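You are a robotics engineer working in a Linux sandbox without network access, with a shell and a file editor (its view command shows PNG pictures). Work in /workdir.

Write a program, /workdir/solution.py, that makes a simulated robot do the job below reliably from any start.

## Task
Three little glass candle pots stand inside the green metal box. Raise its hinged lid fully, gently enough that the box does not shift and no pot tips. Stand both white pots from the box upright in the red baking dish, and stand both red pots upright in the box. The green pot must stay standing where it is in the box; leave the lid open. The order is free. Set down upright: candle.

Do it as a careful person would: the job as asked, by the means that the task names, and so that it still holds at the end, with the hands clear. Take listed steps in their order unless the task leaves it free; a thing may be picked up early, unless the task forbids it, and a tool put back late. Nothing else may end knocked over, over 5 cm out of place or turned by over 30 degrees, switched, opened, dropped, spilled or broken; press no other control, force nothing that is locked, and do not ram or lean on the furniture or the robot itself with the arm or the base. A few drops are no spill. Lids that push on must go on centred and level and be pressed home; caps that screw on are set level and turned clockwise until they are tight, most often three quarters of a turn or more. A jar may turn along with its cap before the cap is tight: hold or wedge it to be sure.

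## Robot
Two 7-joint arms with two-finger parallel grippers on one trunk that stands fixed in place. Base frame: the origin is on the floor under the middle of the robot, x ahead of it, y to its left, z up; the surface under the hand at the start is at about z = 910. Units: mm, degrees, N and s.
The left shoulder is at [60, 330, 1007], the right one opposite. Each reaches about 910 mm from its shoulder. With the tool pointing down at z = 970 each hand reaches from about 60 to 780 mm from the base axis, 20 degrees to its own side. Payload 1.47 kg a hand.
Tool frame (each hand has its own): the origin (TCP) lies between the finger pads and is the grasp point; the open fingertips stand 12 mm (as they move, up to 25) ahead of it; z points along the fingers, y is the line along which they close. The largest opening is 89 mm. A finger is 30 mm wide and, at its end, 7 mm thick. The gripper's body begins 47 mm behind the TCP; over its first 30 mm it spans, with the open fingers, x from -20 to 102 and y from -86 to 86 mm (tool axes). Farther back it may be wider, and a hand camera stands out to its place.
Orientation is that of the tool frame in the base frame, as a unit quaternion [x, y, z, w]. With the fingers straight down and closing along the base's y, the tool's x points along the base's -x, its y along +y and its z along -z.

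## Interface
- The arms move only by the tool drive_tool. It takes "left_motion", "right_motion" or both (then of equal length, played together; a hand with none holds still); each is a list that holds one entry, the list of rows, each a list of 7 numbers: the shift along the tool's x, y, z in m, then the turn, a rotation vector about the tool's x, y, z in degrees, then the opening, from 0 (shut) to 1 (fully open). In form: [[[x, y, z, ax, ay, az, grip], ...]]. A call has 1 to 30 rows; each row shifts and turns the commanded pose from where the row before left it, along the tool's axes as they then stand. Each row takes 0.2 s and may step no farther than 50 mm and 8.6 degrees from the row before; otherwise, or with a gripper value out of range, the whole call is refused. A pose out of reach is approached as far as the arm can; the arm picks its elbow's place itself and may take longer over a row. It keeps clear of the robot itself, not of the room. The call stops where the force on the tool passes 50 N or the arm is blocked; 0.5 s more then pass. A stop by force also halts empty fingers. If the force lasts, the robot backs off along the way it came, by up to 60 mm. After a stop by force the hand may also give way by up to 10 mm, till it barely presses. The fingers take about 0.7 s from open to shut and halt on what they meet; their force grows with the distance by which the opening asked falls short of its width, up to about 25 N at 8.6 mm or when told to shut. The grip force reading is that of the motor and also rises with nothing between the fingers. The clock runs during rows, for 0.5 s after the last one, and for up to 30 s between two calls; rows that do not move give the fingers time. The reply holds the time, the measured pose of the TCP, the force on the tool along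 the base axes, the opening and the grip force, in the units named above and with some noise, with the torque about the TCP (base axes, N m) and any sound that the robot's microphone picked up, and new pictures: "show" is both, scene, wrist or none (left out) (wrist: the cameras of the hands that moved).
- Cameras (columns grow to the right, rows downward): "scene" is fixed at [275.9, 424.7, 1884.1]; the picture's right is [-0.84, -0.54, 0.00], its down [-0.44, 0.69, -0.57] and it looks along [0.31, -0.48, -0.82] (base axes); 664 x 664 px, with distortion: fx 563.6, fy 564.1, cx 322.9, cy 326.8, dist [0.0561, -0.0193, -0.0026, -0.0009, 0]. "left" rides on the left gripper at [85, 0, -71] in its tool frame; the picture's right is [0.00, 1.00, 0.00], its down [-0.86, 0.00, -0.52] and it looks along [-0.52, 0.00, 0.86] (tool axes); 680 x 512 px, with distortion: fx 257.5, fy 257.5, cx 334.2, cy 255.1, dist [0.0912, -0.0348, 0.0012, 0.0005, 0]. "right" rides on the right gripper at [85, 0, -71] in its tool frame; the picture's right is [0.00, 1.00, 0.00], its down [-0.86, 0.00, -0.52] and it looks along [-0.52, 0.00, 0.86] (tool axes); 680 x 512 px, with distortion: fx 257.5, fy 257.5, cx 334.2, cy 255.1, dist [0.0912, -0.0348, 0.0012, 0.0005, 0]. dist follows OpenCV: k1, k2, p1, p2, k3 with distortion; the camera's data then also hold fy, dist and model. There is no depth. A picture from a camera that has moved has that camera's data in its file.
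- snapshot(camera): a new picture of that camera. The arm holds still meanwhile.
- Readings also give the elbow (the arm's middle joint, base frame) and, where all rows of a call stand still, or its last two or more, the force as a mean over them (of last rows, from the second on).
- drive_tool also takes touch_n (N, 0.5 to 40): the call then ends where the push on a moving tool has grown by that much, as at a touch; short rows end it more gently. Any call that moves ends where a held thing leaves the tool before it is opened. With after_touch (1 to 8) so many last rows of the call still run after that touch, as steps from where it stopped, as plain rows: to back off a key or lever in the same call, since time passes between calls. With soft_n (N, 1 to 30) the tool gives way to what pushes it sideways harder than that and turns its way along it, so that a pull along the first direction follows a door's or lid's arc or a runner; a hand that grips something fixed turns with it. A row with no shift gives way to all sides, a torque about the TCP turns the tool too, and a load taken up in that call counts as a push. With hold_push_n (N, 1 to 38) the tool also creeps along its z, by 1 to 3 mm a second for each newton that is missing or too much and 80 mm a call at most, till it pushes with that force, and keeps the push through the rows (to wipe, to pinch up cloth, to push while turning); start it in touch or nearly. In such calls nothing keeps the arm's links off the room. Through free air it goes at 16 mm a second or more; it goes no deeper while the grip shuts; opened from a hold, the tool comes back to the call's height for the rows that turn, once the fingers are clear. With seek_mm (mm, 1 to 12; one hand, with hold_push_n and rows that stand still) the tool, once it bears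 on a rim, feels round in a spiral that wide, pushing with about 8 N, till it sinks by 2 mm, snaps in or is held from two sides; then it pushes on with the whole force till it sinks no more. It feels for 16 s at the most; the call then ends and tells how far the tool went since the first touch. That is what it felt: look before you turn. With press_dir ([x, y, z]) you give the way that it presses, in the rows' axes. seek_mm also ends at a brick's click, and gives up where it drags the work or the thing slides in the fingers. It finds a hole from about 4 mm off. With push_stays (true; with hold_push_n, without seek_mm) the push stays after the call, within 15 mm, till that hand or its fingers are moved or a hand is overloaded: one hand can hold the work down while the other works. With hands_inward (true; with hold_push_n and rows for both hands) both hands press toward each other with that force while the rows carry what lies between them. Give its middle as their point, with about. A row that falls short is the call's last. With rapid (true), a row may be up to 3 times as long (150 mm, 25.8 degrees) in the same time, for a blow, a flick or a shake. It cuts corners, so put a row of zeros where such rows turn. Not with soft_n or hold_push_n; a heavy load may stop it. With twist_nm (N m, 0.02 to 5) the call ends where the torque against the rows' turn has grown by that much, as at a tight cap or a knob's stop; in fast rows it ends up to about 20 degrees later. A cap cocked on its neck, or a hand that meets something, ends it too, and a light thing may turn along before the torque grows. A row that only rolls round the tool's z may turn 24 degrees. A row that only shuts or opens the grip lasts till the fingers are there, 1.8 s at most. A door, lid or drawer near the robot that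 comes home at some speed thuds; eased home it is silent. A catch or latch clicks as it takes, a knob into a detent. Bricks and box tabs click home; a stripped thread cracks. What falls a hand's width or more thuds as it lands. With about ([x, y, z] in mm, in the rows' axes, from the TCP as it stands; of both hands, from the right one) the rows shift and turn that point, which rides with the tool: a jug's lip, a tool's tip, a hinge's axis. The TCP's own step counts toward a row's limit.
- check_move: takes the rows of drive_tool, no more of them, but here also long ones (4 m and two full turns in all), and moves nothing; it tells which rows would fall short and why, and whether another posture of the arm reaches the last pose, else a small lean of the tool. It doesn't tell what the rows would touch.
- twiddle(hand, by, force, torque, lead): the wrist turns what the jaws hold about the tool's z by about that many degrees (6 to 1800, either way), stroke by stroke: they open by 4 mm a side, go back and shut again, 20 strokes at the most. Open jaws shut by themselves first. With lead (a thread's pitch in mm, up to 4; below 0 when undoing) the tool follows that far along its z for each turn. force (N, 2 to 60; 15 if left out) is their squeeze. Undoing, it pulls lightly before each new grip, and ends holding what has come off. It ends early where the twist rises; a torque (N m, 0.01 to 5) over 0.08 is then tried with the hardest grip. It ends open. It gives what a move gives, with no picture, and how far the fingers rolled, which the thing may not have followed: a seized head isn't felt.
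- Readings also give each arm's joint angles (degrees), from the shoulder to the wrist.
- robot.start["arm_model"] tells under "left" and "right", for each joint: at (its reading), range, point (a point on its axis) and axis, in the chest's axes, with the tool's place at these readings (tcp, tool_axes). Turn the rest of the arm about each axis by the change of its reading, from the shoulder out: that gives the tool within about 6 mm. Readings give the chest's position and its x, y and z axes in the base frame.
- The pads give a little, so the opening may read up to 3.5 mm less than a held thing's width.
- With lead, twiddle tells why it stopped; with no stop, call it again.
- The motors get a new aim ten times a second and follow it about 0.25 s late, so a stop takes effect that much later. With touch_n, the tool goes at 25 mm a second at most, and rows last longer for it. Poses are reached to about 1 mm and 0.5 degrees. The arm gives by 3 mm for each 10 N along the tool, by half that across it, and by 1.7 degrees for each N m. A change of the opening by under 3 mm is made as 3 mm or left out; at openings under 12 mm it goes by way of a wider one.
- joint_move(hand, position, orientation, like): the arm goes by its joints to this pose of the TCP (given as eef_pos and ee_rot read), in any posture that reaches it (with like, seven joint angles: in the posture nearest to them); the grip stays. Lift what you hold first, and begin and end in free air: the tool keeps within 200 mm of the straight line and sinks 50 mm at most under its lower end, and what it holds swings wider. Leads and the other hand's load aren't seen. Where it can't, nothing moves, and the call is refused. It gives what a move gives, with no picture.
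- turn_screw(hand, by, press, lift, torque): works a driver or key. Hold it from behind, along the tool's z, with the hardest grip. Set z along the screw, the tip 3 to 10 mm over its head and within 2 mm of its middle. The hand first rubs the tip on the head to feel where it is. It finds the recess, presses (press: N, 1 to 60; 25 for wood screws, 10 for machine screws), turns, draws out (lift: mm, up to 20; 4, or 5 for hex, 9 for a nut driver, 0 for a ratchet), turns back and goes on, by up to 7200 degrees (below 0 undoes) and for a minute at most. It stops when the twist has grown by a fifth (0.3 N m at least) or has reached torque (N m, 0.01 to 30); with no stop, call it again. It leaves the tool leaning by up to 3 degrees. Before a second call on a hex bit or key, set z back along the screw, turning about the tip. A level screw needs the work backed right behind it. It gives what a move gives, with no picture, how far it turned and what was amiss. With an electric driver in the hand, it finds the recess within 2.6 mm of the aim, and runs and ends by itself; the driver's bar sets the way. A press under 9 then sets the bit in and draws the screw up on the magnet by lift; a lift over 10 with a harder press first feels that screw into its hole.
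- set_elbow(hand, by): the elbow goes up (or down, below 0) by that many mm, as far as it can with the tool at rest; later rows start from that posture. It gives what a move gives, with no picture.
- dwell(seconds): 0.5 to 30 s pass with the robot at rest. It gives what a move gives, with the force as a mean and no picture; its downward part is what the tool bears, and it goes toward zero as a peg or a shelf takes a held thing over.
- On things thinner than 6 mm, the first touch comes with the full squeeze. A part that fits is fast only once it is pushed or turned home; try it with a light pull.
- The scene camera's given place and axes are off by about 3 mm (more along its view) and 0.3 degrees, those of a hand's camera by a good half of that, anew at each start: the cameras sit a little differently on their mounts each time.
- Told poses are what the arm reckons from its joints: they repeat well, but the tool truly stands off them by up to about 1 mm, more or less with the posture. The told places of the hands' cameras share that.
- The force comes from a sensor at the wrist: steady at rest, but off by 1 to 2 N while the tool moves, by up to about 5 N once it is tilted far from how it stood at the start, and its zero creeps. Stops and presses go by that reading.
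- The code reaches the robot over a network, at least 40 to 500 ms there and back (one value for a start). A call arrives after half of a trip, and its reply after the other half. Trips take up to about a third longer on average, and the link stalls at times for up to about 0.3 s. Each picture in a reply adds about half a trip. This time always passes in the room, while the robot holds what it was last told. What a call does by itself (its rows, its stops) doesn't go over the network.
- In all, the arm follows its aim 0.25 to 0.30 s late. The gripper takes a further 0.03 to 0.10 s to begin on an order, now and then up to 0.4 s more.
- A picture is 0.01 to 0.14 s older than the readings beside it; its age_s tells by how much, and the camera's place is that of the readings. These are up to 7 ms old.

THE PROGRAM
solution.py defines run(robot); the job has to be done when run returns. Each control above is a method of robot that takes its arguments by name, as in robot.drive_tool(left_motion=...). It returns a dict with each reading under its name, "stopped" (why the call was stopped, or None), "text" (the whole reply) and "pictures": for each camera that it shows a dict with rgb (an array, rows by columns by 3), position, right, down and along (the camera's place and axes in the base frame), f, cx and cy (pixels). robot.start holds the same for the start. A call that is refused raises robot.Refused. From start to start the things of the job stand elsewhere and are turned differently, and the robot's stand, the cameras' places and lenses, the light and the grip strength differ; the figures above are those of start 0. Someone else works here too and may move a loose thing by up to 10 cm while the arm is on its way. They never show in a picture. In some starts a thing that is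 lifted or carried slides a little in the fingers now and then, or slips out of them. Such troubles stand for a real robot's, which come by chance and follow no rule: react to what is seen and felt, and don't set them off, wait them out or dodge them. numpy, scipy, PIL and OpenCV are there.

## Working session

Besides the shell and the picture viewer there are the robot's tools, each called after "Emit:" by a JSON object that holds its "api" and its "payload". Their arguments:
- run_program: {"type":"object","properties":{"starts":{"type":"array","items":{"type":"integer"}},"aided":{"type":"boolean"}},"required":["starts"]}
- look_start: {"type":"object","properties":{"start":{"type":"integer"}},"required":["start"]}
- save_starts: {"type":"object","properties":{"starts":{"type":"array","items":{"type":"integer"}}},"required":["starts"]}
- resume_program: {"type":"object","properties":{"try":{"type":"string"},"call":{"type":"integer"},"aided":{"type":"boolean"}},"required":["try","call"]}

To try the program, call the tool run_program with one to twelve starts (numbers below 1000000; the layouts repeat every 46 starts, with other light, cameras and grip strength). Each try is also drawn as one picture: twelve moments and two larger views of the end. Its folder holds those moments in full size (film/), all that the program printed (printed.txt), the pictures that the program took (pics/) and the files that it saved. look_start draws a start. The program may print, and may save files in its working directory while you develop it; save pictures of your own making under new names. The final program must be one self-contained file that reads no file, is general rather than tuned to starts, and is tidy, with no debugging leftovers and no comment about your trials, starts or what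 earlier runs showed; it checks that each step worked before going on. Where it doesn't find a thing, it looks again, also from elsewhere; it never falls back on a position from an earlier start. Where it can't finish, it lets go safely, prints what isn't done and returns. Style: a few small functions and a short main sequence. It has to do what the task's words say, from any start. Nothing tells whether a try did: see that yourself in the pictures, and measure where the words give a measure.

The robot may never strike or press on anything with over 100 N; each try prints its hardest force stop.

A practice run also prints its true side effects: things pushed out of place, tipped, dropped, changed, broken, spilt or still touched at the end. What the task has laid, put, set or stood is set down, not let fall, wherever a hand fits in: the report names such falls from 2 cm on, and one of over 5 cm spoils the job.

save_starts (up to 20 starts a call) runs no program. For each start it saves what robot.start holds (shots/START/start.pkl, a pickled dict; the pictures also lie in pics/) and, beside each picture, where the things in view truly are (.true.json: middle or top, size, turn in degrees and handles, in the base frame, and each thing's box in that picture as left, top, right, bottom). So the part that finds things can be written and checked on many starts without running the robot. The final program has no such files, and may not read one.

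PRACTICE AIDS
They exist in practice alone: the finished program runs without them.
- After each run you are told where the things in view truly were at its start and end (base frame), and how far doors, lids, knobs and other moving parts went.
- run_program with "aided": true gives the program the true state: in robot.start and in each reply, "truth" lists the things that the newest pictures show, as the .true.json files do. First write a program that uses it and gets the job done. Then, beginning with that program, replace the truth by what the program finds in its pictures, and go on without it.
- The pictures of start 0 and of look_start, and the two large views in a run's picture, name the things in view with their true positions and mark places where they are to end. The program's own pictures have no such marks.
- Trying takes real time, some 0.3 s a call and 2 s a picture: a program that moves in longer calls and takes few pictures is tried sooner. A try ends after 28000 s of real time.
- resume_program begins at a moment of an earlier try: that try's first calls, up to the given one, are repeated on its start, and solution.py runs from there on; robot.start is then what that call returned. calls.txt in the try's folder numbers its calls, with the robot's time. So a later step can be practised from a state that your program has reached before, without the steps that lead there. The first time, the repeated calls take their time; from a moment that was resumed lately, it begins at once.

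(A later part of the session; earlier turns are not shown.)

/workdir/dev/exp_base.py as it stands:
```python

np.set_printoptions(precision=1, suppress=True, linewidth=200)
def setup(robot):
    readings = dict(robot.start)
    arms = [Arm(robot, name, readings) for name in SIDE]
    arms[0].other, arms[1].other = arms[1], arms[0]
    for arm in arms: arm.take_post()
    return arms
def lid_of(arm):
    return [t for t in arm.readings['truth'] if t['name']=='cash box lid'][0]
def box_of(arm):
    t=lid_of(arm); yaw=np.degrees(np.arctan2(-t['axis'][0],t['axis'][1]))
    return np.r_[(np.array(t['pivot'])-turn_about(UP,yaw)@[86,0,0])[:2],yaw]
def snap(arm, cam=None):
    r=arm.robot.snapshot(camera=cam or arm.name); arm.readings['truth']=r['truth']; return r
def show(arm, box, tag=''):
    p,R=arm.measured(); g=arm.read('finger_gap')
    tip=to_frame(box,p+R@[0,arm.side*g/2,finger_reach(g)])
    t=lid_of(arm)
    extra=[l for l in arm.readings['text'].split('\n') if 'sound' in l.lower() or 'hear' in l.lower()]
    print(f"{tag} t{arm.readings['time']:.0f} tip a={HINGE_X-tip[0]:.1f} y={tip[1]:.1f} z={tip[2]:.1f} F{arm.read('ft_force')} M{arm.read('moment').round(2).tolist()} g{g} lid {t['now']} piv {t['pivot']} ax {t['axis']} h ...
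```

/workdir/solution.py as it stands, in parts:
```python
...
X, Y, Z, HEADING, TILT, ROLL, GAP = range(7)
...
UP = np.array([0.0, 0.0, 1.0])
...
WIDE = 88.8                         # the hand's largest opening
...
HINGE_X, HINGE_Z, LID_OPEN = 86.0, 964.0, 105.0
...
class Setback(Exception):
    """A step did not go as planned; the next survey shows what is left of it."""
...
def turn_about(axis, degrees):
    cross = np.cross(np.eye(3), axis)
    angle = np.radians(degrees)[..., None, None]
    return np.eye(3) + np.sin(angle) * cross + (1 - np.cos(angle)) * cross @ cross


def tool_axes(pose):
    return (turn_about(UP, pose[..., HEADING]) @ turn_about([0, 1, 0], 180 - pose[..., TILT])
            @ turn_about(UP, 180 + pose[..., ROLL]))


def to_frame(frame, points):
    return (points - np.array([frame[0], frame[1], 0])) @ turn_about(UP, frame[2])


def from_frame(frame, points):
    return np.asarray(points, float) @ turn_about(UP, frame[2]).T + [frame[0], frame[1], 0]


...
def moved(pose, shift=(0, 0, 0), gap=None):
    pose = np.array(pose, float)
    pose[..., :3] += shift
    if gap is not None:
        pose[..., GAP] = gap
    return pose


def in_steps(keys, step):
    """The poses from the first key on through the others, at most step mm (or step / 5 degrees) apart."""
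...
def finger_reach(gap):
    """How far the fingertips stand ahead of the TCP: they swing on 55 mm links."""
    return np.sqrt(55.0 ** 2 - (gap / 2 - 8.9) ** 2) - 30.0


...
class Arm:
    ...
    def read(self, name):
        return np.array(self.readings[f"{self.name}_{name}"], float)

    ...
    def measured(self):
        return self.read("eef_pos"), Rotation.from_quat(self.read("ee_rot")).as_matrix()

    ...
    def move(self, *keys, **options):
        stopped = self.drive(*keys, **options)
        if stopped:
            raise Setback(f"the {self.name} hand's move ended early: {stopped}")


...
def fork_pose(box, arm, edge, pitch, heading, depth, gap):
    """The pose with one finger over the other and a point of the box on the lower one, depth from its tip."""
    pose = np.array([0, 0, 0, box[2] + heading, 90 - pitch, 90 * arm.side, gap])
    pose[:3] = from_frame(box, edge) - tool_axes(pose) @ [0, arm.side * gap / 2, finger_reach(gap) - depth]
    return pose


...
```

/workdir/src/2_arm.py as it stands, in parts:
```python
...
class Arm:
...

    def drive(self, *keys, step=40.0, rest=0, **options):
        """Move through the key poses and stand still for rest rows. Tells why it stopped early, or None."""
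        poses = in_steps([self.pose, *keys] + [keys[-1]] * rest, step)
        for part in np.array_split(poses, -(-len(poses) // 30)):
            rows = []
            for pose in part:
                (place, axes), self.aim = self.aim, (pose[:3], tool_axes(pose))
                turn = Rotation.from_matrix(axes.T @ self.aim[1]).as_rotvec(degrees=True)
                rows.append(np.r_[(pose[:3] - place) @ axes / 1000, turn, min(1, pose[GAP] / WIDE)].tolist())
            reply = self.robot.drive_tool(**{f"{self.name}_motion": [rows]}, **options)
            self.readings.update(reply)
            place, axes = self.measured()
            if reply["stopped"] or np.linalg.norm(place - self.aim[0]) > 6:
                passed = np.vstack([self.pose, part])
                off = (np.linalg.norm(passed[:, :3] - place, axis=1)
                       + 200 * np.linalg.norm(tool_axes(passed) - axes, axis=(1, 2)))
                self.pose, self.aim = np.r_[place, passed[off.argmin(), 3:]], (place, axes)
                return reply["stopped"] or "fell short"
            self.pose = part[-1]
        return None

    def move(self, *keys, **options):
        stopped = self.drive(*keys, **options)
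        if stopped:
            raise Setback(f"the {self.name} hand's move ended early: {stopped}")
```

Emit:
{"api": "run_program", "payload": {"starts": [2], "aided": true}}

```text
start 2: the program crashed; ended at 38 s after 27 calls; force stops 0; side effects: cash box lid is still touched; picture: runs/013_start2/film.png
truly, at the start (base frame, mm): cash box lid middle [602.0, 0.0, 986.0], turned to -0.0 degrees (shut 0.0, open 105.0); dish top [542.0, -316.0, 915.0], turned 157.0 degrees; votive candle middle [787.0, 146.0, 937.0], turned -14.0 degrees; votive candle middle [588.0, 374.0, 937.0], turned -13.0 degrees; baking dish middle [542.0, -316.0, 939.0], turned 157.0 degrees; cash box middle [604.0, 0.0, 936.0], turned -90.0 degrees
truly, at the end (base frame, mm): cash box lid middle [602.0, 0.0, 986.0], turned to -0.0 degrees (shut 0.0, open 105.0); dish top [542.0, -316.0, 915.0], turned 157.0 degrees; votive candle middle [787.0, 146.0, 937.0], turned -14.0 degrees; votive candle middle [588.0, 374.0, 937.0], turned -13.0 degrees; cash box middle [604.0, 0.0, 936.0], turned -90.0 degrees; pull-out bread board middle [634.0, 160.0, 777.0], slid to 0.0 (shut 0.0, open 300.0); baking dish middle [542.0, -316.0, 939.0], turned 157.0 degrees; utensil drawer middle [590.0, 125.0, 674.0], slid to 0.0 (shut 0.0, open 390.0); pepper shaker middle [794.0, -270.0, 948.0], turned 0.0 degrees
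truly, parts that move: cash box lid turns from 0 (shut) to 105 (open) degrees: -0 at the start, -0 to -0 on the way, -0 at the end; pull-out bread board slides from 0 (shut) to 300 (open) mm: 0 at the start, 0 to 0 on the way, 0 at the end; utensil drawer slides from 0 (shut) to 390 (open) mm: 0 at the start, 0 to 0 on the way, 0 at the end
[604.   0.  -0.]
press [ 563.3    0.1 1016.6] F [-0.1  0.1  3.9] g 20.5 0.0 [690.0, 0.0, 964.0] [0.0, 1.0, 0.0] [[517.0, 0.0, 970.0]]
drag [ 563.     0.3 1016.6] F [ 1.7 -0.9  3.5] g 20.5 0.5 [690.0, 0.0, 964.0] [0.0, 1.0, 0.0] [[517.0, 0.0, 970.0]]
drag [ 561.3    0.6 1016.7] F [ 1.9 -0.3  3.1] g 20.5 0.0 [690.0, 0.0, 964.0] [0.0, 1.0, 0.0] [[517.0, 0.0, 970.0]]
drag [ 560.     0.6 1016.7] F [ 1.9 -0.1  3.6] g 20.5 0.0 [690.0, 0.0, 964.0] [0.0, 1.0, 0.0] [[517.0, 0.0, 970.0]]
drag [ 558.4    0.6 1016.6] F [ 2.1 -0.1  3.2] g 20.5 0.0 [690.0, 0.0, 964.0] [0.0, 1.0, 0.0] [[517.0, 0.0, 970.0]]
drag [ 557.2    0.5 1016.6] F [ 1.9 -0.1  3.5] g 20.5 0.0 [690.0, 0.0, 964.0] [0.0, 1.0, 0.0] [[517.0, 0.0, 970.0]]
drag [ 555.9    0.5 1016.6] F [ 2.3 -0.2  3.6] g 20.5 0.0 [690.0, 0.0, 964.0] [0.0, 1.0, 0.0] [[517.0, 0.0, 970.0]]
Traceback (most recent call last):
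  File "solution.py", line 498, in run
    p[2]-=0.7 if load<5 else 1.5; arm.move(p,rest=2); F=arm.read('ft_force')-F0
                                  ~~~~~~~~^^^^^^^^^^
  File "solution.py", line 237, in move
    raise Setback(f"the {self.name} hand's move ended early: {stopped}")
<run_path>.Setback: the left hand's move ended early: fell short
```

```bash
cd /workdir && cat runs/013_start2/printed.txt | cut -c1-200 | head -24
```

```text
[604.   0.  -0.]
press [ 563.3    0.1 1016.6] F [-0.1  0.1  3.9] g 20.5 0.0 [690.0, 0.0, 964.0] [0.0, 1.0, 0.0] [[517.0, 0.0, 970.0]]
drag [ 563.     0.3 1016.6] F [ 1.7 -0.9  3.5] g 20.5 0.5 [690.0, 0.0, 964.0] [0.0, 1.0, 0.0] [[517.0, 0.0, 970.0]]
drag [ 561.3    0.6 1016.7] F [ 1.9 -0.3  3.1] g 20.5 0.0 [690.0, 0.0, 964.0] [0.0, 1.0, 0.0] [[517.0, 0.0, 970.0]]
drag [ 560.     0.6 1016.7] F [ 1.9 -0.1  3.6] g 20.5 0.0 [690.0, 0.0, 964.0] [0.0, 1.0, 0.0] [[517.0, 0.0, 970.0]]
drag [ 558.4    0.6 1016.6] F [ 2.1 -0.1  3.2] g 20.5 0.0 [690.0, 0.0, 964.0] [0.0, 1.0, 0.0] [[517.0, 0.0, 970.0]]
drag [ 557.2    0.5 1016.6] F [ 1.9 -0.1  3.5] g 20.5 0.0 [690.0, 0.0, 964.0] [0.0, 1.0, 0.0] [[517.0, 0.0, 970.0]]
drag [ 555.9    0.5 1016.6] F [ 2.3 -0.2  3.6] g 20.5 0.0 [690.0, 0.0, 964.0] [0.0, 1.0, 0.0] [[517.0, 0.0, 970.0]]
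Traceback (most recent call last):
  File "solution.py", line 498, in run
    p[2]-=0.7 if load<5 else 1.5; arm.move(p,rest=2); F=arm.read('ft_force')-F0
                                  ~~~~~~~~^^^^^^^^^^
  File "solution.py", line 237, in move
    raise Setback(f"the {self.name} hand's move ended early: {stopped}")
<run_path>.Setback: the left hand's move ended early: fell short
```

```bash
cd /workdir && cat > dev/e7.py <<'EOF'
def run(robot):
    arms=setup(robot); arm=arms[0]; snap(arm); box=box_of(arm); print(box)
    tipv=np.array([15,0,finger_reach(14)])
    def at(point,heading,tilt=50):
        pose=np.array([0,0,0,heading,tilt,0,14.]); pose[:3]=from_frame(box,point)-tool_axes(pose)@tipv; return pose
    def tip():
        p,R=arm.measured(); return to_frame(box,p+R@tipv)
    for name,heading,base,n in (('front',0,np.array([-84,60,0.]),np.array([-1,0,0.])),('left',-90,np.array([-20,125,0.]),np.array([0,1,0.]))):
        arm.move(at(base+30*n+1080*UP,heading),at(base+6*n+990*UP,heading),step=20,rest=3); snap(arm); F0=arm.read('ft_force')
        d=3.0
        for z in (988,978,970,966,963,960,955,945,935,926):
            arm.move(at(base+d*n+z*UP,heading),step=4,rest=2)
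            for k in range(20):
                d-=0.7; arm.move(at(base+d*n+z*UP,heading),rest=2); F=arm.read('ft_force')-F0
                if F@n>0.8: break
            print(name,z,'tip',tip(),'F',F,lid_of(arm)['pivot'],lid_of(arm)['axis'])
            d+=2.5; arm.move(at(base+d*n+z*UP,heading))
        arm.move(at(base+30*n+1080*UP,heading),step=15)
    # push the box along
    base=np.array([-84,0,0.]); n=np.array([-1,0,0.])
    arm.move(at(base+30*n+1080*UP,0),at(base+30*n+945*UP,0),at(base+3*n+945*UP,0),step=15,rest=3); F0=arm.read('ft_force'); snap(arm)
    for d in np.arange(1,-12,-1.0):
        arm.move(at(base+d*n+945*UP,0),rest=2 if d>-6 else 0); print('push',tip(),arm.read('ft_force')-F0,lid_of(arm)['pivot'])
EOF
cat src/[123]*.py dev/exp_base.py dev/e7.py > solution.py
```

```text
(no output)
```

Emit:
{"api": "run_program", "payload": {"starts": [2], "aided": true}}

```text
start 2: the program crashed; ended at 89 s after 71 calls; force stops 0; side effects: cash box is still touched; picture: runs/014_start2/film.png
truly, at the start (base frame, mm): cash box lid middle [602.0, 0.0, 986.0], turned to -0.0 degrees (shut 0.0, open 105.0); dish top [542.0, -316.0, 915.0], turned 157.0 degrees; votive candle middle [787.0, 146.0, 937.0], turned -14.0 degrees; votive candle middle [588.0, 374.0, 937.0], turned -13.0 degrees; baking dish middle [542.0, -316.0, 939.0], turned 157.0 degrees; cash box middle [604.0, 0.0, 936.0], turned -90.0 degrees
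truly, at the end (base frame, mm): cash box lid middle [602.0, 0.0, 986.0], turned to -0.0 degrees (shut 0.0, open 105.0); dish top [542.0, -316.0, 915.0], turned 157.0 degrees; votive candle middle [787.0, 146.0, 937.0], turned -14.0 degrees; votive candle middle [588.0, 374.0, 937.0], turned -13.0 degrees; cash box middle [605.0, 0.0, 936.0], turned -90.0 degrees; pull-out bread board middle [634.0, 160.0, 777.0], slid to 0.0 (shut 0.0, open 300.0); utensil drawer middle [590.0, 125.0, 674.0], slid to 0.0 (shut 0.0, open 390.0); baking dish middle [542.0, -316.0, 939.0], turned 157.0 degrees; pepper shaker middle [794.0, -270.0, 948.0], turned 0.0 degrees
truly, parts that move: cash box lid turns from 0 (shut) to 105 (open) degrees: -0 at the start, -0 to -0 on the way, -0 at the end; pull-out bread board slides from 0 (shut) to 300 (open) mm: 0 at the start, 0 to 0 on the way, 0 at the end; utensil drawer slides from 0 (shut) to 390 (open) mm: 0 at the start, 0 to 0 on the way, 0 at the end
[604.   0.  -0.]
front 988 tip [-78.2  59.6 989. ] F [-1.1 -0.3 -0.2] [690.0, 0.0, 964.0] [0.0, 1.0, 0.0]
front 978 tip [-80.7  59.1 978.6] F [-2.7  0.7  0.3] [690.0, 0.0, 964.0] [0.0, 1.0, 0.0]
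front 970 tip [-82.4  59.2 970.7] F [-2.8  0.3  0.9] [690.0, 0.0, 964.0] [0.0, 1.0, 0.0]
front 966 tip [-83.3  58.9 966.8] F [-2.5 -0.3 -0.3] [690.0, 0.0, 964.0] [0.0, 1.0, 0.0]
front 963 tip [-83.6  58.8 963.5] F [-1.3  0.5 -1.1] [690.0, 0.0, 964.0] [0.0, 1.0, 0.0]
front 960 tip [-83.4  58.6 960. ] F [-3.3 -0.5 -0.1] [690.0, 0.0, 964.0] [0.0, 1.0, 0.0]
front 955 tip [-82.9  58.7 955.3] F [-3.1 -0.3  0.1] [690.0, 0.0, 964.0] [0.0, 1.0, 0.0]
front 945 tip [-81.5  59.1 945.6] F [-1.2  0.6 -0.5] [691.0, 0.0, 964.0] [0.0, 1.0, 0.0]
Traceback (most recent call last):
  File "solution.py", line 502, in run
    d-=0.7; arm.move(at(base+d*n+z*UP,heading),rest=2); F=arm.read('ft_force')-F0
            ~~~~~~~~^^^^^^^^^^^^^^^^^^^^^^^^^^^^^^^^^^
  File "solution.py", line 237, in move
    raise Setback(f"the {self.name} hand's move ended early: {stopped}")
<run_path>.Setback: the left hand's move ended early: fell short
```

```bash
cd /workdir && cat runs/014_start2/printed.txt | cut -c1-200 | head -12
```

```text
[604.   0.  -0.]
front 988 tip [-78.2  59.6 989. ] F [-1.1 -0.3 -0.2] [690.0, 0.0, 964.0] [0.0, 1.0, 0.0]
front 978 tip [-80.7  59.1 978.6] F [-2.7  0.7  0.3] [690.0, 0.0, 964.0] [0.0, 1.0, 0.0]
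front 970 tip [-82.4  59.2 970.7] F [-2.8  0.3  0.9] [690.0, 0.0, 964.0] [0.0, 1.0, 0.0]
front 966 tip [-83.3  58.9 966.8] F [-2.5 -0.3 -0.3] [690.0, 0.0, 964.0] [0.0, 1.0, 0.0]
front 963 tip [-83.6  58.8 963.5] F [-1.3  0.5 -1.1] [690.0, 0.0, 964.0] [0.0, 1.0, 0.0]
front 960 tip [-83.4  58.6 960. ] F [-3.3 -0.5 -0.1] [690.0, 0.0, 964.0] [0.0, 1.0, 0.0]
front 955 tip [-82.9  58.7 955.3] F [-3.1 -0.3  0.1] [690.0, 0.0, 964.0] [0.0, 1.0, 0.0]
front 945 tip [-81.5  59.1 945.6] F [-1.2  0.6 -0.5] [691.0, 0.0, 964.0] [0.0, 1.0, 0.0]
Traceback (most recent call last):
```

```bash
cd /workdir && cat > dev/e6.py <<'EOF'
def run(robot):
    arms=setup(robot); snap(arms[0]); box=box_of(arms[0]); arm=arms[0] if box[1]>-30 else arms[1]; print(box, arm.name)
    def at(a,z,pitch=33,side=27*arm.side,gap=80): return fork_pose(box,arm,np.array([HINGE_X-a,side,z]),pitch,0,0,gap)
    arm.move(at(200,1080),at(200,975),at(182,957),step=25,rest=3); snap(arm); F0=arm.read('ft_force')
    arm.move(at(170,957),step=3,rest=3); show(arm,box)
    for zs in (np.arange(960,976,1.0),np.arange(974,956,-1.0),np.arange(958,974,1.0)):
        out=[]
        for z in zs:
            arm.move(at(170,z),rest=2); t=lid_of(arm); F=arm.read('ft_force')-F0
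            out.append(f"{-F[2]:.1f}@{t['now']}")
            if 'click' in arm.readings['text']: print(arm.readings['text'][-900:][:200], {k:v for k,v in arm.readings.items() if 'sound' in k or 'click' in str(v) and k!='text'})
        print(' '.join(out)); show(arm,box)
    # push the box along
    arm.move(at(170,957),at(190,957),step=3); arm.move(at(190,958,side=0),at(171,955,side=0),step=5,rest=2); F0=arm.read('ft_force')
    for a in np.arange(168,158,-1.5):
        arm.move(at(a,955,side=0),rest=2); print(arm.read('ft_force')-F0, lid_of(arm)['pivot'])
    print(arm.readings['text'][:1500])
EOF
cat src/[123]*.py dev/exp_base.py dev/e6.py > solution.py
```

```text
(no output)
```

Emit:
{"api": "run_program", "payload": {"starts": [0], "aided": true}}

```text
start 0: the program ran to its end; ended at 92 s after 68 calls; force stops 0; side effects: cash box is still touched; picture: runs/015_start0/film.png
truly, at the start (base frame, mm): cash box lid middle [630.0, 0.0, 986.0], turned to -0.0 degrees (shut 0.0, open 105.0); dish top [509.0, -330.0, 915.0], turned -171.0 degrees; votive candle middle [861.0, 195.0, 937.0], turned 151.0 degrees; votive candle middle [725.0, 281.0, 937.0], turned 115.0 degrees; baking dish middle [509.0, -330.0, 939.0], turned -171.0 degrees
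truly, at the end (base frame, mm): cash box lid middle [636.0, 0.0, 986.0], turned to -0.0 degrees (shut 0.0, open 105.0); dish top [509.0, -330.0, 915.0], turned -171.0 degrees; votive candle middle [861.0, 195.0, 937.0], turned 151.0 degrees; votive candle middle [725.0, 281.0, 937.0], turned 115.0 degrees; cash box middle [638.0, 0.0, 936.0], turned -90.0 degrees; pull-out bread board middle [584.0, 160.0, 777.0], slid to 0.0 (shut 0.0, open 300.0); baking dish middle [509.0, -330.0, 939.0], turned -171.0 degrees; utensil drawer middle [540.0, 125.0, 674.0], slid to 0.0 (shut 0.0, open 390.0); pepper shaker middle [822.0, -270.0, 948.0], turned 0.0 degrees
truly, parts that move: cash box lid turns from 0 (shut) to 105 (open) degrees: -0 at the start, -0 to 3.3 on the way, -0 at the end; pull-out bread board slides from 0 (shut) to 300 (open) mm: 0 at the start, 0 to 0 on the way, 0 at the end; utensil drawer slides from 0 (shut) to 390 (open) mm: 0 at the start, 0 to 0 on the way, 0 at the end
[632.   0.  -0.] left
 t19 tip a=170.6 y=26.3 z=956.2 F[ 0.2 -0.1 -0.2] M[-0.01, -0.02, 0.03] g80.0 lid -0.0 piv [718.0, 0.0, 964.0] ax [0.0, 1.0, 0.0] h [[545.0, 0.0, 970.0]] 
0.1@-0.0 0.1@-0.0 -0.0@-0.0 0.2@-0.0 2.0@-0.0 3.6@0.1 5.9@0.2 5.0@0.6 3.7@1.2 3.6@1.4 2.7@1.8 2.9@2.1 2.6@2.4 2.6@2.7 2.5@3.0 2.4@3.3
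 t38 tip a=170.6 y=26.6 z=972.9 F[-0.3 -0.2 -2.6] M[-0.03, -0.07, 0.04] g80.4 lid 3.3 piv [718.0, 0.0, 964.0] ax [0.0, 1.0, 0.0] h [[546.0, 0.0, 981.0]] 
2.3@3.1 2.3@2.7 2.2@2.5 2.5@2.0 2.4@1.8 2.9@1.4 3.8@1.1 4.8@0.7 5.5@0.3 3.8@0.1 2.4@0.0 -0.0@-0.0 -0.1@-0.0 -0.1@-0.0 -0.1@-0.0 -0.2@-0.0 -0.2@-0.0 -0.1@-0.0
 t59 tip a=170.8 y=26.5 z=956.3 F[ 0.3 -0.4 -0.1] M[0.01, -0.01, 0.07] g80.0 lid -0.0 piv [718.0, 0.0, 964.0] ax [0.0, 1.0, 0.0] h [[545.0, 0.0, 970.0]] 
-0.1@-0.0 -0.0@-0.0 0.1@-0.0 0.3@-0.0 0.1@-0.0 -0.0@-0.0 1.9@-0.0 3.2@0.1 5.6@0.2 5.0@0.6 3.7@1.2 3.7@1.2 2.5@1.8 2.6@2.0 2.7@2.3 2.5@2.6
 t78 tip a=171.1 y=26.3 z=970.8 F[-0.1 -0.2 -2.7] M[-0.02, -0.04, 0.05] g80.4 lid 2.6 piv [718.0, 0.0, 964.0] ax [0.0, 1.0, 0.0] h [[546.0, 0.0, 978.0]] 
[ 0.2 -0.1  0.1] [718.0, 0.0, 964.0]
[-1.1 -0.7  0.1] [718.0, 0.0, 964.0]
[-3.8  0.3  0.8] [718.0, 0.0, 964.0]
[-2.8  0.3  0.6] [721.0, 0.0, 964.0]
[-3.7  0.7  0.8] [721.0, 0.0, 964.0]
[-2.8  0.   0.7] [724.0, -1.0, 964.0]
[-4.4  0.5  1.5] [724.0, -1.0, 964.0]
time: 92.2
left_eef_pos: [565.7, -0.6, 995.0]
left_ee_rot: [-0.621, 0.624, -0.336, 0.336]
left_ft_force: [-4.4, 0.1, 1.3]
left_mean force: [-4.43, 0.05, 1.22]
left_moment: [0.07, 0.23, 0.1]
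left_finger_gap: 80.8
left_gripper_force: 2.6
left_joint angles: [-5.2, 9.0, 47.5, 120.4, -88.7, 38.1, 18.0]
left_elbow: [144.0, 299.1, 1291.2]
right_eef_pos: [439.7, -319.3, 1230.7]
right_ee_rot: [0.912, 0.097, 0.397, -0.041]
right_ft_force: [0.6, 0.2, 0.7]
right_mean force: [0.58, 0.23, 0.52]
right_moment: [-0.03, 0.13, -0.01]
right_finger_gap: 88.8
right_gripper_force: 0.1
right_joint angles: [10.8, -49.3, -8.6, 133.9, 0.6, 48.5, -9.9]
right_elbow: [-123.0, -372.9, 1236.8]
left joints allow a turn about the tool's z of: [190.0, -150.0]
chest position: [-0.2, -0.2, 1006.9]
chest axes: [[1.0, 0.0, 0.0002], [0.0, 1.0, 0.0], [-0.0002, 0.0, 1.0]]
```

```bash
cd /workdir && cat runs/015_start0/printed.txt | cut -c1-400 | head -14
```

```text
[632.   0.  -0.] left
 t19 tip a=170.6 y=26.3 z=956.2 F[ 0.2 -0.1 -0.2] M[-0.01, -0.02, 0.03] g80.0 lid -0.0 piv [718.0, 0.0, 964.0] ax [0.0, 1.0, 0.0] h [[545.0, 0.0, 970.0]] 
0.1@-0.0 0.1@-0.0 -0.0@-0.0 0.2@-0.0 2.0@-0.0 3.6@0.1 5.9@0.2 5.0@0.6 3.7@1.2 3.6@1.4 2.7@1.8 2.9@2.1 2.6@2.4 2.6@2.7 2.5@3.0 2.4@3.3
 t38 tip a=170.6 y=26.6 z=972.9 F[-0.3 -0.2 -2.6] M[-0.03, -0.07, 0.04] g80.4 lid 3.3 piv [718.0, 0.0, 964.0] ax [0.0, 1.0, 0.0] h [[546.0, 0.0, 981.0]] 
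2.3@3.1 2.3@2.7 2.2@2.5 2.5@2.0 2.4@1.8 2.9@1.4 3.8@1.1 4.8@0.7 5.5@0.3 3.8@0.1 2.4@0.0 -0.0@-0.0 -0.1@-0.0 -0.1@-0.0 -0.1@-0.0 -0.2@-0.0 -0.2@-0.0 -0.1@-0.0
 t59 tip a=170.8 y=26.5 z=956.3 F[ 0.3 -0.4 -0.1] M[0.01, -0.01, 0.07] g80.0 lid -0.0 piv [718.0, 0.0, 964.0] ax [0.0, 1.0, 0.0] h [[545.0, 0.0, 970.0]] 
-0.1@-0.0 -0.0@-0.0 0.1@-0.0 0.3@-0.0 0.1@-0.0 -0.0@-0.0 1.9@-0.0 3.2@0.1 5.6@0.2 5.0@0.6 3.7@1.2 3.7@1.2 2.5@1.8 2.6@2.0 2.7@2.3 2.5@2.6
 t78 tip a=171.1 y=26.3 z=970.8 F[-0.1 -0.2 -2.7] M[-0.02, -0.04, 0.05] g80.4 lid 2.6 piv [718.0, 0.0, 964.0] ax [0.0, 1.0, 0.0] h [[546.0, 0.0, 978.0]] 
[ 0.2 -0.1  0.1] [718.0, 0.0, 964.0]
[-1.1 -0.7  0.1] [718.0, 0.0, 964.0]
[-3.8  0.3  0.8] [718.0, 0.0, 964.0]
[-2.8  0.3  0.6] [721.0, 0.0, 964.0]
[-3.7  0.7  0.8] [721.0, 0.0, 964.0]
[-2.8  0.   0.7] [724.0, -1.0, 964.0]
```

```bash
cd /workdir && python - <<'EOF'
import re
s=open('src/2_arm.py').read()
old=s[s.index('    def drive(self'):s.index('    def move(self')]
new='''    def rows(self, poses):
        """The rows of drive_tool that take the hand through the poses."""
        rows = []
        for pose in poses:
            (place, axes), self.aim = self.aim, (pose[:3], tool_axes(pose))
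            turn = Rotation.from_matrix(axes.T @ self.aim[1]).as_rotvec(degrees=True)
            rows.append(np.r_[(pose[:3] - place) @ axes / 1000, turn, min(1, pose[GAP] / WIDE)].tolist())
        return {f"{self.name}_motion": [rows]}

    def settle(self, poses, stopped):
        """Note where a call along the poses has left the hand. Tells why it ended early, or None."""
        place, axes = self.measured()
        give = 6 + 0.4 * np.linalg.norm(self.read("ft_force"))
        if not stopped and np.linalg.norm(place - self.aim[0]) < give:
            self.pose = poses[-1]
            return None
        passed = np.vstack([self.pose, poses])
        off = np.linalg.norm(passed[:, :3] - place, axis=1) + 200 * np.linalg.norm(tool_axes(passed) - axes, axis=(1, 2))
        self.pose, self.aim = np.r_[place, passed[off.argmin(), 3:]], (place, axes)
        return stopped or "fell short"

    def drive(self, *keys, step=40.0, rest=0, **options):
        """Move through the key poses and stand still for rest rows. Tells why it stopped early, or None."""
        poses = in_steps([self.pose, *keys] + [keys[-1]] * rest, step)
        for part in np.array_split(poses, -(-len(poses) // 30)):
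            self.readings.update(self.robot.drive_tool(**self.rows(part), **options))
            stopped = self.settle(part, self.readings["stopped"])
            if stopped:
                return stopped
        return None

'''
s=s.replace(old,new)
s+='''

def move_both(arms, ends, rows=2):
    """Move both hands at once by a short way, then stand still to feel the forces."""
    paths = [np.vstack([np.linspace(arm.pose, end, rows + 1)[1:], end, end]) for arm, end in zip(arms, ends)]
    readings = arms[0].readings
    readings.update(arms[0].robot.drive_tool(**arms[0].rows(paths[0]), **arms[1].rows(paths[1])))
    if any([arm.settle(path, readings["stopped"]) for arm, path in zip(arms, paths)]):
        raise Setback(f"a move of both hands ended early: {readings['stopped']}")
'''
open('src/2_arm.py','w').write(s)
EOF
cat > dev/e8.py <<'EOF'
def pry_pose(box, arm, corner, pitch, twist, lead=2.2, gap=78):
    axes = (turn_about(UP, box[2]) @ turn_about([1,0,0], -arm.side*twist) @ turn_about(UP, -arm.side*np.degrees(lead/30))
            @ tool_axes(np.array([0,0,0,0,90-pitch,90*arm.side,0.])))
    tips=[axes@[x, arm.side*gap/2, finger_reach(gap)] for x in (-15,15)]
    tip=max(tips,key=lambda t:t[1]*arm.side)
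    h,t,r=Rotation.from_matrix(axes).as_euler('ZYZ',degrees=True)
    return np.r_[from_frame(box,corner)-tip,h,180-t,r%360-180,gap]
def back_pose(box, y, off, tilt=25, gap=30):
    pose=np.array([0,0,0,box[2],tilt,0,gap])
    pose[:3]=from_frame(box,[78+off,y,989])-tool_axes(pose)@[-15,0,finger_reach(gap)-14]
    return pose
def run(robot):
    arms=setup(robot); snap(arms[0]); box=box_of(arms[0]); B=arms[0] if box[1]>-30 else arms[1]; A=B.other; print(box, B.name)
    s=B.side; pitch=30
    A.move(moved(back_pose(box,s*35,10),(-30,0,110)),moved(back_pose(box,s*35,10),(0,0,50)),step=30)
    A.move(back_pose(box,s*35,4),step=15,rest=2)
    corner=np.array([-86.5,s*42,957.5])
    B.move(pry_pose(box,B,corner+(-50,0,110),pitch,3),pry_pose(box,B,corner+(-30,0,12),pitch,3),step=25); snap(B)
    B.move(pry_pose(box,B,corner+(-10,0,0),pitch,3),step=10,rest=2)
    zero=[a.read('ft_force') for a in (B,A)]; way=np.array([[1,0,0],[-1,0,0.]])
    B.move(pry_pose(box,B,corner,pitch,3),step=4,rest=2)
    def push(): return np.array([-(a.read('ft_force')-z)@w for a,z,w in zip((B,A),zero,way)])
    def log(tag):
        t=lid_of(B); print(f"{tag} B{B.read('ft_force')-zero[0]} M{B.read('moment').round(2).tolist()} g{B.read('finger_gap')} A{A.read('ft_force')-zero[1]} lid {t['now']} piv {t['pivot']} ax {t['axis'][0]} h {t['handles'][0][2]} dev {B.read('eef_pos')-B.pose[:3]} {A.read('eef_pos')-A.pose[:3]}")
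    adv=np.zeros(2)
    def step(d):
        nonlocal adv; adv=adv+d
        move_both((B,A),[moved(a.pose,k*w) for a,k,w in zip((B,A),d,way)])
    for k in range(12):
        f=push()
        if f.min()>1.5: break
        step(np.where(f>1.5,0,1.0))
    log(f'touch {adv}')
    for target in (12,24,33,33):
        step((target-push())*(0.27,0.2)); log(f'sq {adv}')
    for tw in (7,11,15,19,23,27):
        B.move(pry_pose(box,B,corner+(adv[0],0,-tw/10),pitch,tw),step=10,rest=2); log(f'tw{tw}')
    for target in (20,8,2,1):
        step((target-push())*(0.27,0.2)); log(f'rel {adv}')
    A.move(moved(A.pose,(6,0,0)),moved(A.pose,(6,0,60)),step=10); log('away'); snap(B); snap(B,'scene')
EOF
cat src/[123]*.py dev/exp_base.py dev/e8.py > solution.py
```

```text
(no output)
```

Emit:
{"api": "run_program", "payload": {"starts": [2], "aided": true}}

```text
start 2: the program crashed; ended at 47 s after 25 calls; force stops 0; side effects: cash box is still touched; cash box lid is still touched; picture: runs/016_start2/film.png
truly, at the start (base frame, mm): cash box lid middle [602.0, 0.0, 986.0], turned to -0.0 degrees (shut 0.0, open 105.0); dish top [542.0, -316.0, 915.0], turned 157.0 degrees; votive candle middle [787.0, 146.0, 937.0], turned -14.0 degrees; votive candle middle [588.0, 374.0, 937.0], turned -13.0 degrees; baking dish middle [542.0, -316.0, 939.0], turned 157.0 degrees; cash box middle [604.0, 0.0, 936.0], turned -90.0 degrees
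truly, at the end (base frame, mm): cash box lid middle [601.0, -5.0, 987.0], turned to 0.1 degrees (shut 0.0, open 105.0); dish top [542.0, -316.0, 915.0], turned 157.0 degrees; votive candle middle [787.0, 146.0, 937.0], turned -14.0 degrees; votive candle middle [588.0, 374.0, 937.0], turned -13.0 degrees; cash box middle [604.0, -5.0, 936.0], turned -92.0 degrees; pull-out bread board middle [634.0, 160.0, 777.0], slid to 0.0 (shut 0.0, open 300.0); pepper shaker middle [794.0, -270.0, 948.0], turned 0.0 degrees; utensil drawer middle [590.0, 125.0, 674.0], slid to 0.0 (shut 0.0, open 390.0); baking dish middle [542.0, -316.0, 939.0], turned 157.0 degrees
truly, parts that move: cash box lid turns from 0 (shut) to 105 (open) degrees: -0 at the start, -0 to 0.1 on the way, 0.1 at the end; pull-out bread board slides from 0 (shut) to 300 (open) mm: 0 at the start, 0 to 0 on the way, 0 at the end; utensil drawer slides from 0 (shut) to 390 (open) mm: 0 at the start, 0 to 0 on the way, 0 at the end
[604.   0.  -0.] left
touch [7. 4.] B[-2.4  0.4  0.6] M[0.11, 0.13, 0.18] g77.1 A[ 3.1 -0.1  1.3] lid -0.0 piv [690.0, 0.0, 964.0] ax 0.0 h 970.0 dev [-3.  -1.4  0.5] [ 1.8 -1.1 -0.6]
sq [9.6 5.8] B[-8.   0.8  2.1] M[0.14, 0.37, 0.24] g78.4 A[9.8 3.  0.3] lid -0.0 piv [690.0, 0.0, 964.0] ax 0.0 h 970.0 dev [-4.7 -1.4 -0.7] [ 3.5 -1.2 -0.6]
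sq [13.9  8.6] B[-13.6   0.8   1.9] M[0.11, 0.61, 0.29] g81.3 A[14.4  2.6  0. ] lid -0.0 piv [690.0, -2.0, 965.0] ax 0.01 h 970.0 dev [-7.4 -2.7 -1.7] [ 6.  -3.3 -0.2]
sq [19.1 12.3] B[-21.2   1.5   0.2] M[0.12, 0.85, 0.38] g83.5 A[21.3  2.6 -0.6] lid -0.0 piv [689.0, -4.0, 965.0] ax 0.01 h 970.0 dev [-11.1  -4.2  -5.5] [ 9.6 -5.9  0.2]
sq [22.3 14.7] B[-27.7   1.5  -0.5] M[0.1, 1.1, 0.54] g83.8 A[27.6  2.1 -1. ] lid -0.0 piv [690.0, -8.0, 965.0] ax 0.03 h 970.0 dev [-13.2  -5.7  -6.8] [12.1 -9.3  0.5]
tw7 B[-24.6  -1.   -1.1] M[0.03, 0.97, 0.42] g85.1 A[25.5  0.6 -0.5] lid -0.0 piv [689.0, -8.0, 965.0] ax 0.03 h 970.0 dev [-12.7  -5.9  -6.7] [12.  -9.3  0.6]
tw11 B[-24.6  -0.6  -0.6] M[0.07, 0.94, 0.38] g84.8 A[25.3  0.4 -0.2] lid -0.0 piv [689.0, -8.0, 965.0] ax 0.03 h 970.0 dev [-12.9  -6.2  -5.3] [12.  -9.3  0.7]
Traceback (most recent call last):
  File "solution.py", line 544, in run
    B.move(pry_pose(box,B,corner+(adv[0],0,-tw/10),pitch,tw),step=10,rest=2); log(f'tw{tw}')
    ~~~~~~^^^^^^^^^^^^^^^^^^^^^^^^^^^^^^^^^^^^^^^^^^^^^^^^^^^^^^^^^^^^^^^^^^
  File "solution.py", line 247, in move
    raise Setback(f"the {self.name} hand's move ended early: {stopped}")
<run_path>.Setback: the left hand's move ended early: fell short
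```

```bash
cd /workdir && cat > dev/e8.py <<'EOF'
def pry_pose(box, arm, corner, pitch, twist, lead=2.2, gap=WIDE):
    axes = (turn_about(UP, box[2]) @ turn_about([1,0,0], -arm.side*twist) @ turn_about(UP, -arm.side*np.degrees(lead/30))
            @ tool_axes(np.array([0,0,0,0,90-pitch,90*arm.side,0.])))
    tips=[axes@[x, arm.side*gap/2, finger_reach(gap)] for x in (-15,15)]
    tip=max(tips,key=lambda t:t[1]*arm.side)
    return pose_of(from_frame(box,corner)-tip,axes,gap)
def pose_of(place,axes,gap):
    h,t,r=Rotation.from_matrix(axes).as_euler('ZYZ',degrees=True)
    return np.r_[place,h,180-t,r%360-180,gap]
def back_pose(box, y, off, tilt=25, gap=30):
    pose=np.array([0,0,0,box[2],tilt,0,gap])
    pose[:3]=from_frame(box,[78+off,y,989])-tool_axes(pose)@[-15,0,finger_reach(gap)-14]
    return pose
def run(robot):
    arms=setup(robot); snap(arms[0]); box=box_of(arms[0]); B=arms[0] if box[1]>-30 else arms[1]; A=B.other; print(box, B.name)
    s=B.side; pitch=30
    A.move(moved(back_pose(box,s*35,10),(-30,0,110)),moved(back_pose(box,s*35,10),(0,0,50)),step=30)
    wantA=back_pose(box,s*35,3); A.move(wantA,step=15,rest=2)
    corner=np.array([-85.5,s*42,957.5])
    B.move(pry_pose(box,B,corner+(-50,0,110),pitch,3),pry_pose(box,B,corner+(-30,0,12),pitch,3),step=25); snap(B)
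    B.move(pry_pose(box,B,corner+(-10,0,0),pitch,3),step=10,rest=2)
    zero=[a.read('ft_force') for a in (B,A)]; way=np.array([[1,0,0],[-1,0,0.]])
    wantB=pry_pose(box,B,corner,pitch,3); B.move(wantB,step=4,rest=2)
    def now(a): return pose_of(*a.measured(),a.pose[GAP])
    def push(): return np.array([-(a.read('ft_force')-z)@w for a,z,w in zip((B,A),zero,way)])
    def log(tag):
        t=lid_of(B); print(f"{tag} B{B.read('ft_force')-zero[0]} g{B.read('finger_gap')} A{A.read('ft_force')-zero[1]} lid {t['now']} piv {t['pivot']} ax {t['axis'][0]} h {t['handles'][0][2]:.0f} err {(now(B)-wantB)[:6]} {(now(A)-wantA)[:6]}")
    def step(d, change=0):
        ends=[]
        for a,want,k,w in zip((B,A),(wantB,wantA),d,way):
            err=want-now(a); err[0]=0
            ends.append(moved(a.pose+0.9*err,k*w))
        ends[0]=ends[0]+change
        move_both((B,A),ends)
    for k in range(12):
        f=push()
        if f.min()>1.5: break
        step(np.where(f>1.5,0,1.2))
    log(f'touch {k}')
    for target in (8,14,20,26,32,34,34):
        step(np.clip((target-push())*0.45,-4,4)); log('sq')
    for tw in (7,11,15,19,23,27):
        new=pry_pose(box,B,corner+(0,0,-tw/10),pitch,tw)
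        step(np.clip((34-push())*0.3,-2,2),new-wantB); wantB=new; log(f'tw{tw}')
    for target in (26,20,14,8,3,1.5):
        step(np.clip((target-push())*0.4,-4,4)); log('rel')
    A.move(moved(A.pose,(6,0,0)),moved(A.pose,(6,0,60)),step=10); log('away'); snap(B); snap(B,'scene')
EOF
sed -i 's/give = 6 + 0.4 \*/give = 6 + 0.8 */' src/2_arm.py
cat src/[123]*.py dev/exp_base.py dev/e8.py > solution.py
```

```text
(no output)
```

Emit:
{"api": "run_program", "payload": {"starts": [2], "aided": true}}

```text
start 2: the program ran to its end; ended at 59 s after 37 calls; force stops 0; side effects: cash box is still touched; cash box lid is still touched; picture: runs/017_start2/film.png
truly, at the start (base frame, mm): cash box lid middle [602.0, 0.0, 986.0], turned to -0.0 degrees (shut 0.0, open 105.0); dish top [542.0, -316.0, 915.0], turned 157.0 degrees; votive candle middle [787.0, 146.0, 937.0], turned -14.0 degrees; votive candle middle [588.0, 374.0, 937.0], turned -13.0 degrees; baking dish middle [542.0, -316.0, 939.0], turned 157.0 degrees; cash box middle [604.0, 0.0, 936.0], turned -90.0 degrees
truly, at the end (base frame, mm): cash box lid middle [601.0, 2.0, 990.0], turned to 2.6 degrees (shut 0.0, open 105.0); dish top [542.0, -316.0, 915.0], turned 157.0 degrees; votive candle middle [602.0, -73.0, 941.0], turned 0.0 degrees; votive candle middle [787.0, 146.0, 937.0], turned -14.0 degrees; votive candle middle [588.0, 374.0, 937.0], turned -13.0 degrees; cash box middle [602.0, 2.0, 936.0], turned -90.0 degrees; pull-out bread board middle [634.0, 160.0, 777.0], slid to 0.0 (shut 0.0, open 300.0); pepper shaker middle [794.0, -270.0, 948.0], turned 0.0 degrees; utensil drawer middle [590.0, 125.0, 674.0], slid to 0.0 (shut 0.0, open 390.0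); baking dish middle [542.0, -316.0, 939.0], turned 157.0 degrees
truly, parts that move: cash box lid turns from 0 (shut) to 105 (open) degrees: -0 at the start, -0 to 2.6 on the way, 2.6 at the end; pull-out bread board slides from 0 (shut) to 300 (open) mm: 0 at the start, 0 to 0 on the way, 0 at the end; utensil drawer slides from 0 (shut) to 390 (open) mm: 0 at the start, 0 to 0 on the way, 0 at the end
 ax 0.01 h 970 err [ 3.7 -1.  -4.2 -0.3 -0.9  0.2] [-2.7 -2.7  0.9 -0.4  0.1 -0.1]
sq B[-36.   -0.1   2.1] g89.3 A[33.7 -0.6  0.6] lid -0.0 piv [689.0, -2.0, 965.0] ax 0.01 h 970 err [ 3.6 -0.9 -0.5 -0.1 -0.1  0.5] [-2.7 -2.6  0.9 -0.7  0.5 -0.3]
sq B[-33.1  -0.5   1. ] g89.3 A[32.3 -3.4  1.6] lid -0.0 piv [689.0, -1.0, 965.0] ax 0.0 h 970 err [ 3.2 -0.1 -0.2  0.   0.2 -0.5] [-2.8 -2.1  1.  -0.1 -0.   0.1]
tw7 B[-34.3   0.1  -1.6] g89.3 A[33.4 -2.6  2. ] lid -0.0 piv [690.0, 1.0, 965.0] ax 0.0 h 970 err [ 3.8  0.6 -0.1 -0.3 -0.3 -0.1] [-2.3  0.   1.   0.1  0.1 -0.1]
tw11 B[-34.5   0.1  -3.9] g89.3 A[32.9 -3.   3.2] lid -0.0 piv [690.0, 1.0, 965.0] ax 0.0 h 970 err [ 3.9  0.6  0.4  0.  -0.1 -0. ] [-2.3  0.   1.   0.1  0.1 -0.1]
tw15 B[-35.   -0.4  -3.4] g89.3 A[35.1 -2.4  3.8] lid 0.2 piv [690.0, 1.0, 965.0] ax 0.0 h 971 err [ 3.4  0.1  0.6 -0.3  0.3  0.4] [-2.3  0.   1.   0.1  0.3 -0.1]
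tw19 B[-33.5   0.   -6.9] g89.3 A[33.9 -2.8  4.7] lid 0.4 piv [689.0, 1.0, 964.0] ax 0.0 h 972 err [ 3.3 -0.1 -0.7 -0.3 -0.   0.2] [-2.6  0.5  1.   0.1 -0.  -0.1]
tw23 B[-33.2   0.   -7.3] g89.3 A[34.3 -1.9  5.4] lid 0.9 piv [689.0, 2.0, 964.0] ax 0.0 h 973 err [ 3.4 -0.2 -0.7 -0.5 -0.  -0.5] [-2.6  0.6  1.3  0.1 -0.  -0.1]
tw27 B[-33.8  -1.4  -9.2] g89.3 A[34.2 -1.9  6.5] lid 1.5 piv [689.0, 2.0, 964.0] ax 0.0 h 975 err [ 3.4 -0.2 -0.5 -0.1 -0.2 -0.1] [-2.4  0.6  1.4  0.3  0.1  0.2]
rel B[-26.4  -0.7 -11.9] g89.3 A[26.5 -2.7  8.7] lid 1.5 piv [689.0, 2.0, 964.0] ax 0.0 h 975 err [ 2.3  1.  -0.2  0.2  0.3 -0. ] [-2.7  1.6  1.3  0.1 -0.3 -0.1]
rel B[-22.   -0.4 -12.6] g89.3 A[21.4 -2.9 10.1] lid 1.5 piv [689.0, 3.0, 964.0] ax 0.0 h 976 err [2.5 1.2 0.7 0.8 0.7 0.1] [-2.3  1.6  1.4  0.5 -0.   0.5]
rel B[-13.8   0.3 -11.7] g89.3 A[15.5 -3.5 12. ] lid 1.4 piv [689.0, 3.0, 964.0] ax 0.0 h 977 err [ 2.1  1.6  2.5  0.3  0.9 -0. ] [-1.8  2.   1.2  0.3 -0.3  0.2]
rel B[-10.8   1.2  -9.6] g89.3 A[ 9.8 -3.8 13. ] lid 1.4 piv [689.0, 3.0, 964.0] ax 0.0 h 977 err [ 2.2  1.4  1.8 -0.1  0.5 -0.1] [-1.7  2.9  0.5  0.9 -0.5  0.7]
rel B[-6.7  1.6 -7.5] g89.3 A[ 7.5 -0.7 11.9] lid 2.1 piv [688.0, 3.0, 964.0] ax -0.01 h 977 err [0.9 0.6 2.4 0.5 0.6 0.4] [-1.7  3.7 -1.6  0.4 -0.2  0.1]
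rel B[-2.7  1.2 -5.4] g89.0 A[5.6 1.9 9.1] lid 2.2 piv [688.0, 3.0, 964.0] ax -0.01 h 977 err [0.6 0.4 2.4 0.2 0.6 0.1] [-1.3  3.  -2.7  0.7 -0.5  0.4]
away B[-2.6  1.3 -3.8] g89.0 A[-0.9  0.1  0.3] lid 2.6 piv [688.0, 3.0, 964.0] ax -0.01 h 978 err [ 0.4  0.1  3.5  0.2  0.7 -0. ] [ 2.1  3.1 47.4  0.5 -1.1  0.1]
```

```bash
cd /workdir && cat runs/017_start2/printed.txt | cut -c1-400 | head -8
```

```text
[604.   0.  -0.] left
touch 4 B[-4.  -1.3  1.3] g89.0 A[ 2.2 -0.4  0.1] lid -0.0 piv [690.0, 0.0, 964.0] ax 0.0 h 970 err [ 3.4 -0.  -0.5 -0.1  0.1 -0.3] [-1.7 -0.8  0.2  0.9 -0.   0.7]
sq B[-8.4 -0.8  1.8] g89.3 A[ 7.6 -0.3  0.1] lid -0.0 piv [690.0, 0.0, 964.0] ax 0.0 h 970 err [ 3.8 -0.1 -1.   0.1 -0.3 -0. ] [-1.9 -0.8  0.3  0.  -0.   0. ]
sq B[-14.1  -0.1   1.7] g89.6 A[14.9  1.7 -0.5] lid -0.0 piv [690.0, 0.0, 965.0] ax 0.0 h 970 err [ 4.  -0.5 -2.3  0.1 -0.9  0.1] [-1.9 -1.6  0.5 -0.1  0.4  0.1]
sq B[-21.3   0.8   1.7] g89.6 A[16.9 -0.1 -0.5] lid -0.0 piv [689.0, -1.0, 965.0] ax 0.0 h 970 err [ 3.8 -0.8 -2.5 -0.3 -0.8 -0. ] [-2.5 -2.3  0.7 -0.4  0.5 -0.1]
sq B[-24.5   0.1   2.7] g89.3 A[24.4  0.4 -0.1] lid -0.0 piv [689.0, -1.0, 965.0] ax 0.01 h 970 err [ 3.8 -0.9 -1.1  0.1 -0.7  0.1] [-2.6 -2.5  0.8 -0.4  0.4 -0.1]
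sq B[-31.3   0.2   0.8] g89.9 A[30.1  0.4 -0.4] lid -0.0 piv [689.0, -2.0, 965.0] ax 0.01 h 970 err [ 3.7 -1.  -4.2 -0.3 -0.9  0.2] [-2.7 -2.7  0.9 -0.4  0.1 -0.1]
sq B[-36.   -0.1   2.1] g89.3 A[33.7 -0.6  0.6] lid -0.0 piv [689.0, -2.0, 965.0] ax 0.01 h 970 err [ 3.6 -0.9 -0.5 -0.1 -0.1  0.5] [-2.7 -2.6  0.9 -0.7  0.5 -0.3]
```

```bash
cd /workdir && cat > dev/e9.py <<'EOF'
def run(robot):
    arms=setup(robot); snap(arms[0]); box=box_of(arms[0]); arm=arms[0] if box[1]>-30 else arms[1]; print(box, arm.name)
    def at(a,z,pitch=30,side=27*arm.side,gap=WIDE): return fork_pose(box,arm,np.array([HINGE_X-a,side,z]),pitch,0,0,gap)
    arm.move(at(200,1080),at(200,975),at(182,950),step=25,rest=3); snap(arm)
    arm.move(at(172,928),step=6,rest=3); show(arm,box)
    end=at(168.5,990)
    poses=np.array([end,end,end])
    arm.readings.update(robot.drive_tool(**arm.rows(poses),rapid=True)); print(arm.settle(poses,arm.readings['stopped'])); show(arm,box)
    print([l for l in arm.readings['text'].split('\n') if not l.startswith(('left','right','chest','time'))])
EOF
cat src/[123]*.py dev/exp_base.py dev/e9.py > solution.py
```

```text
(no output)
```

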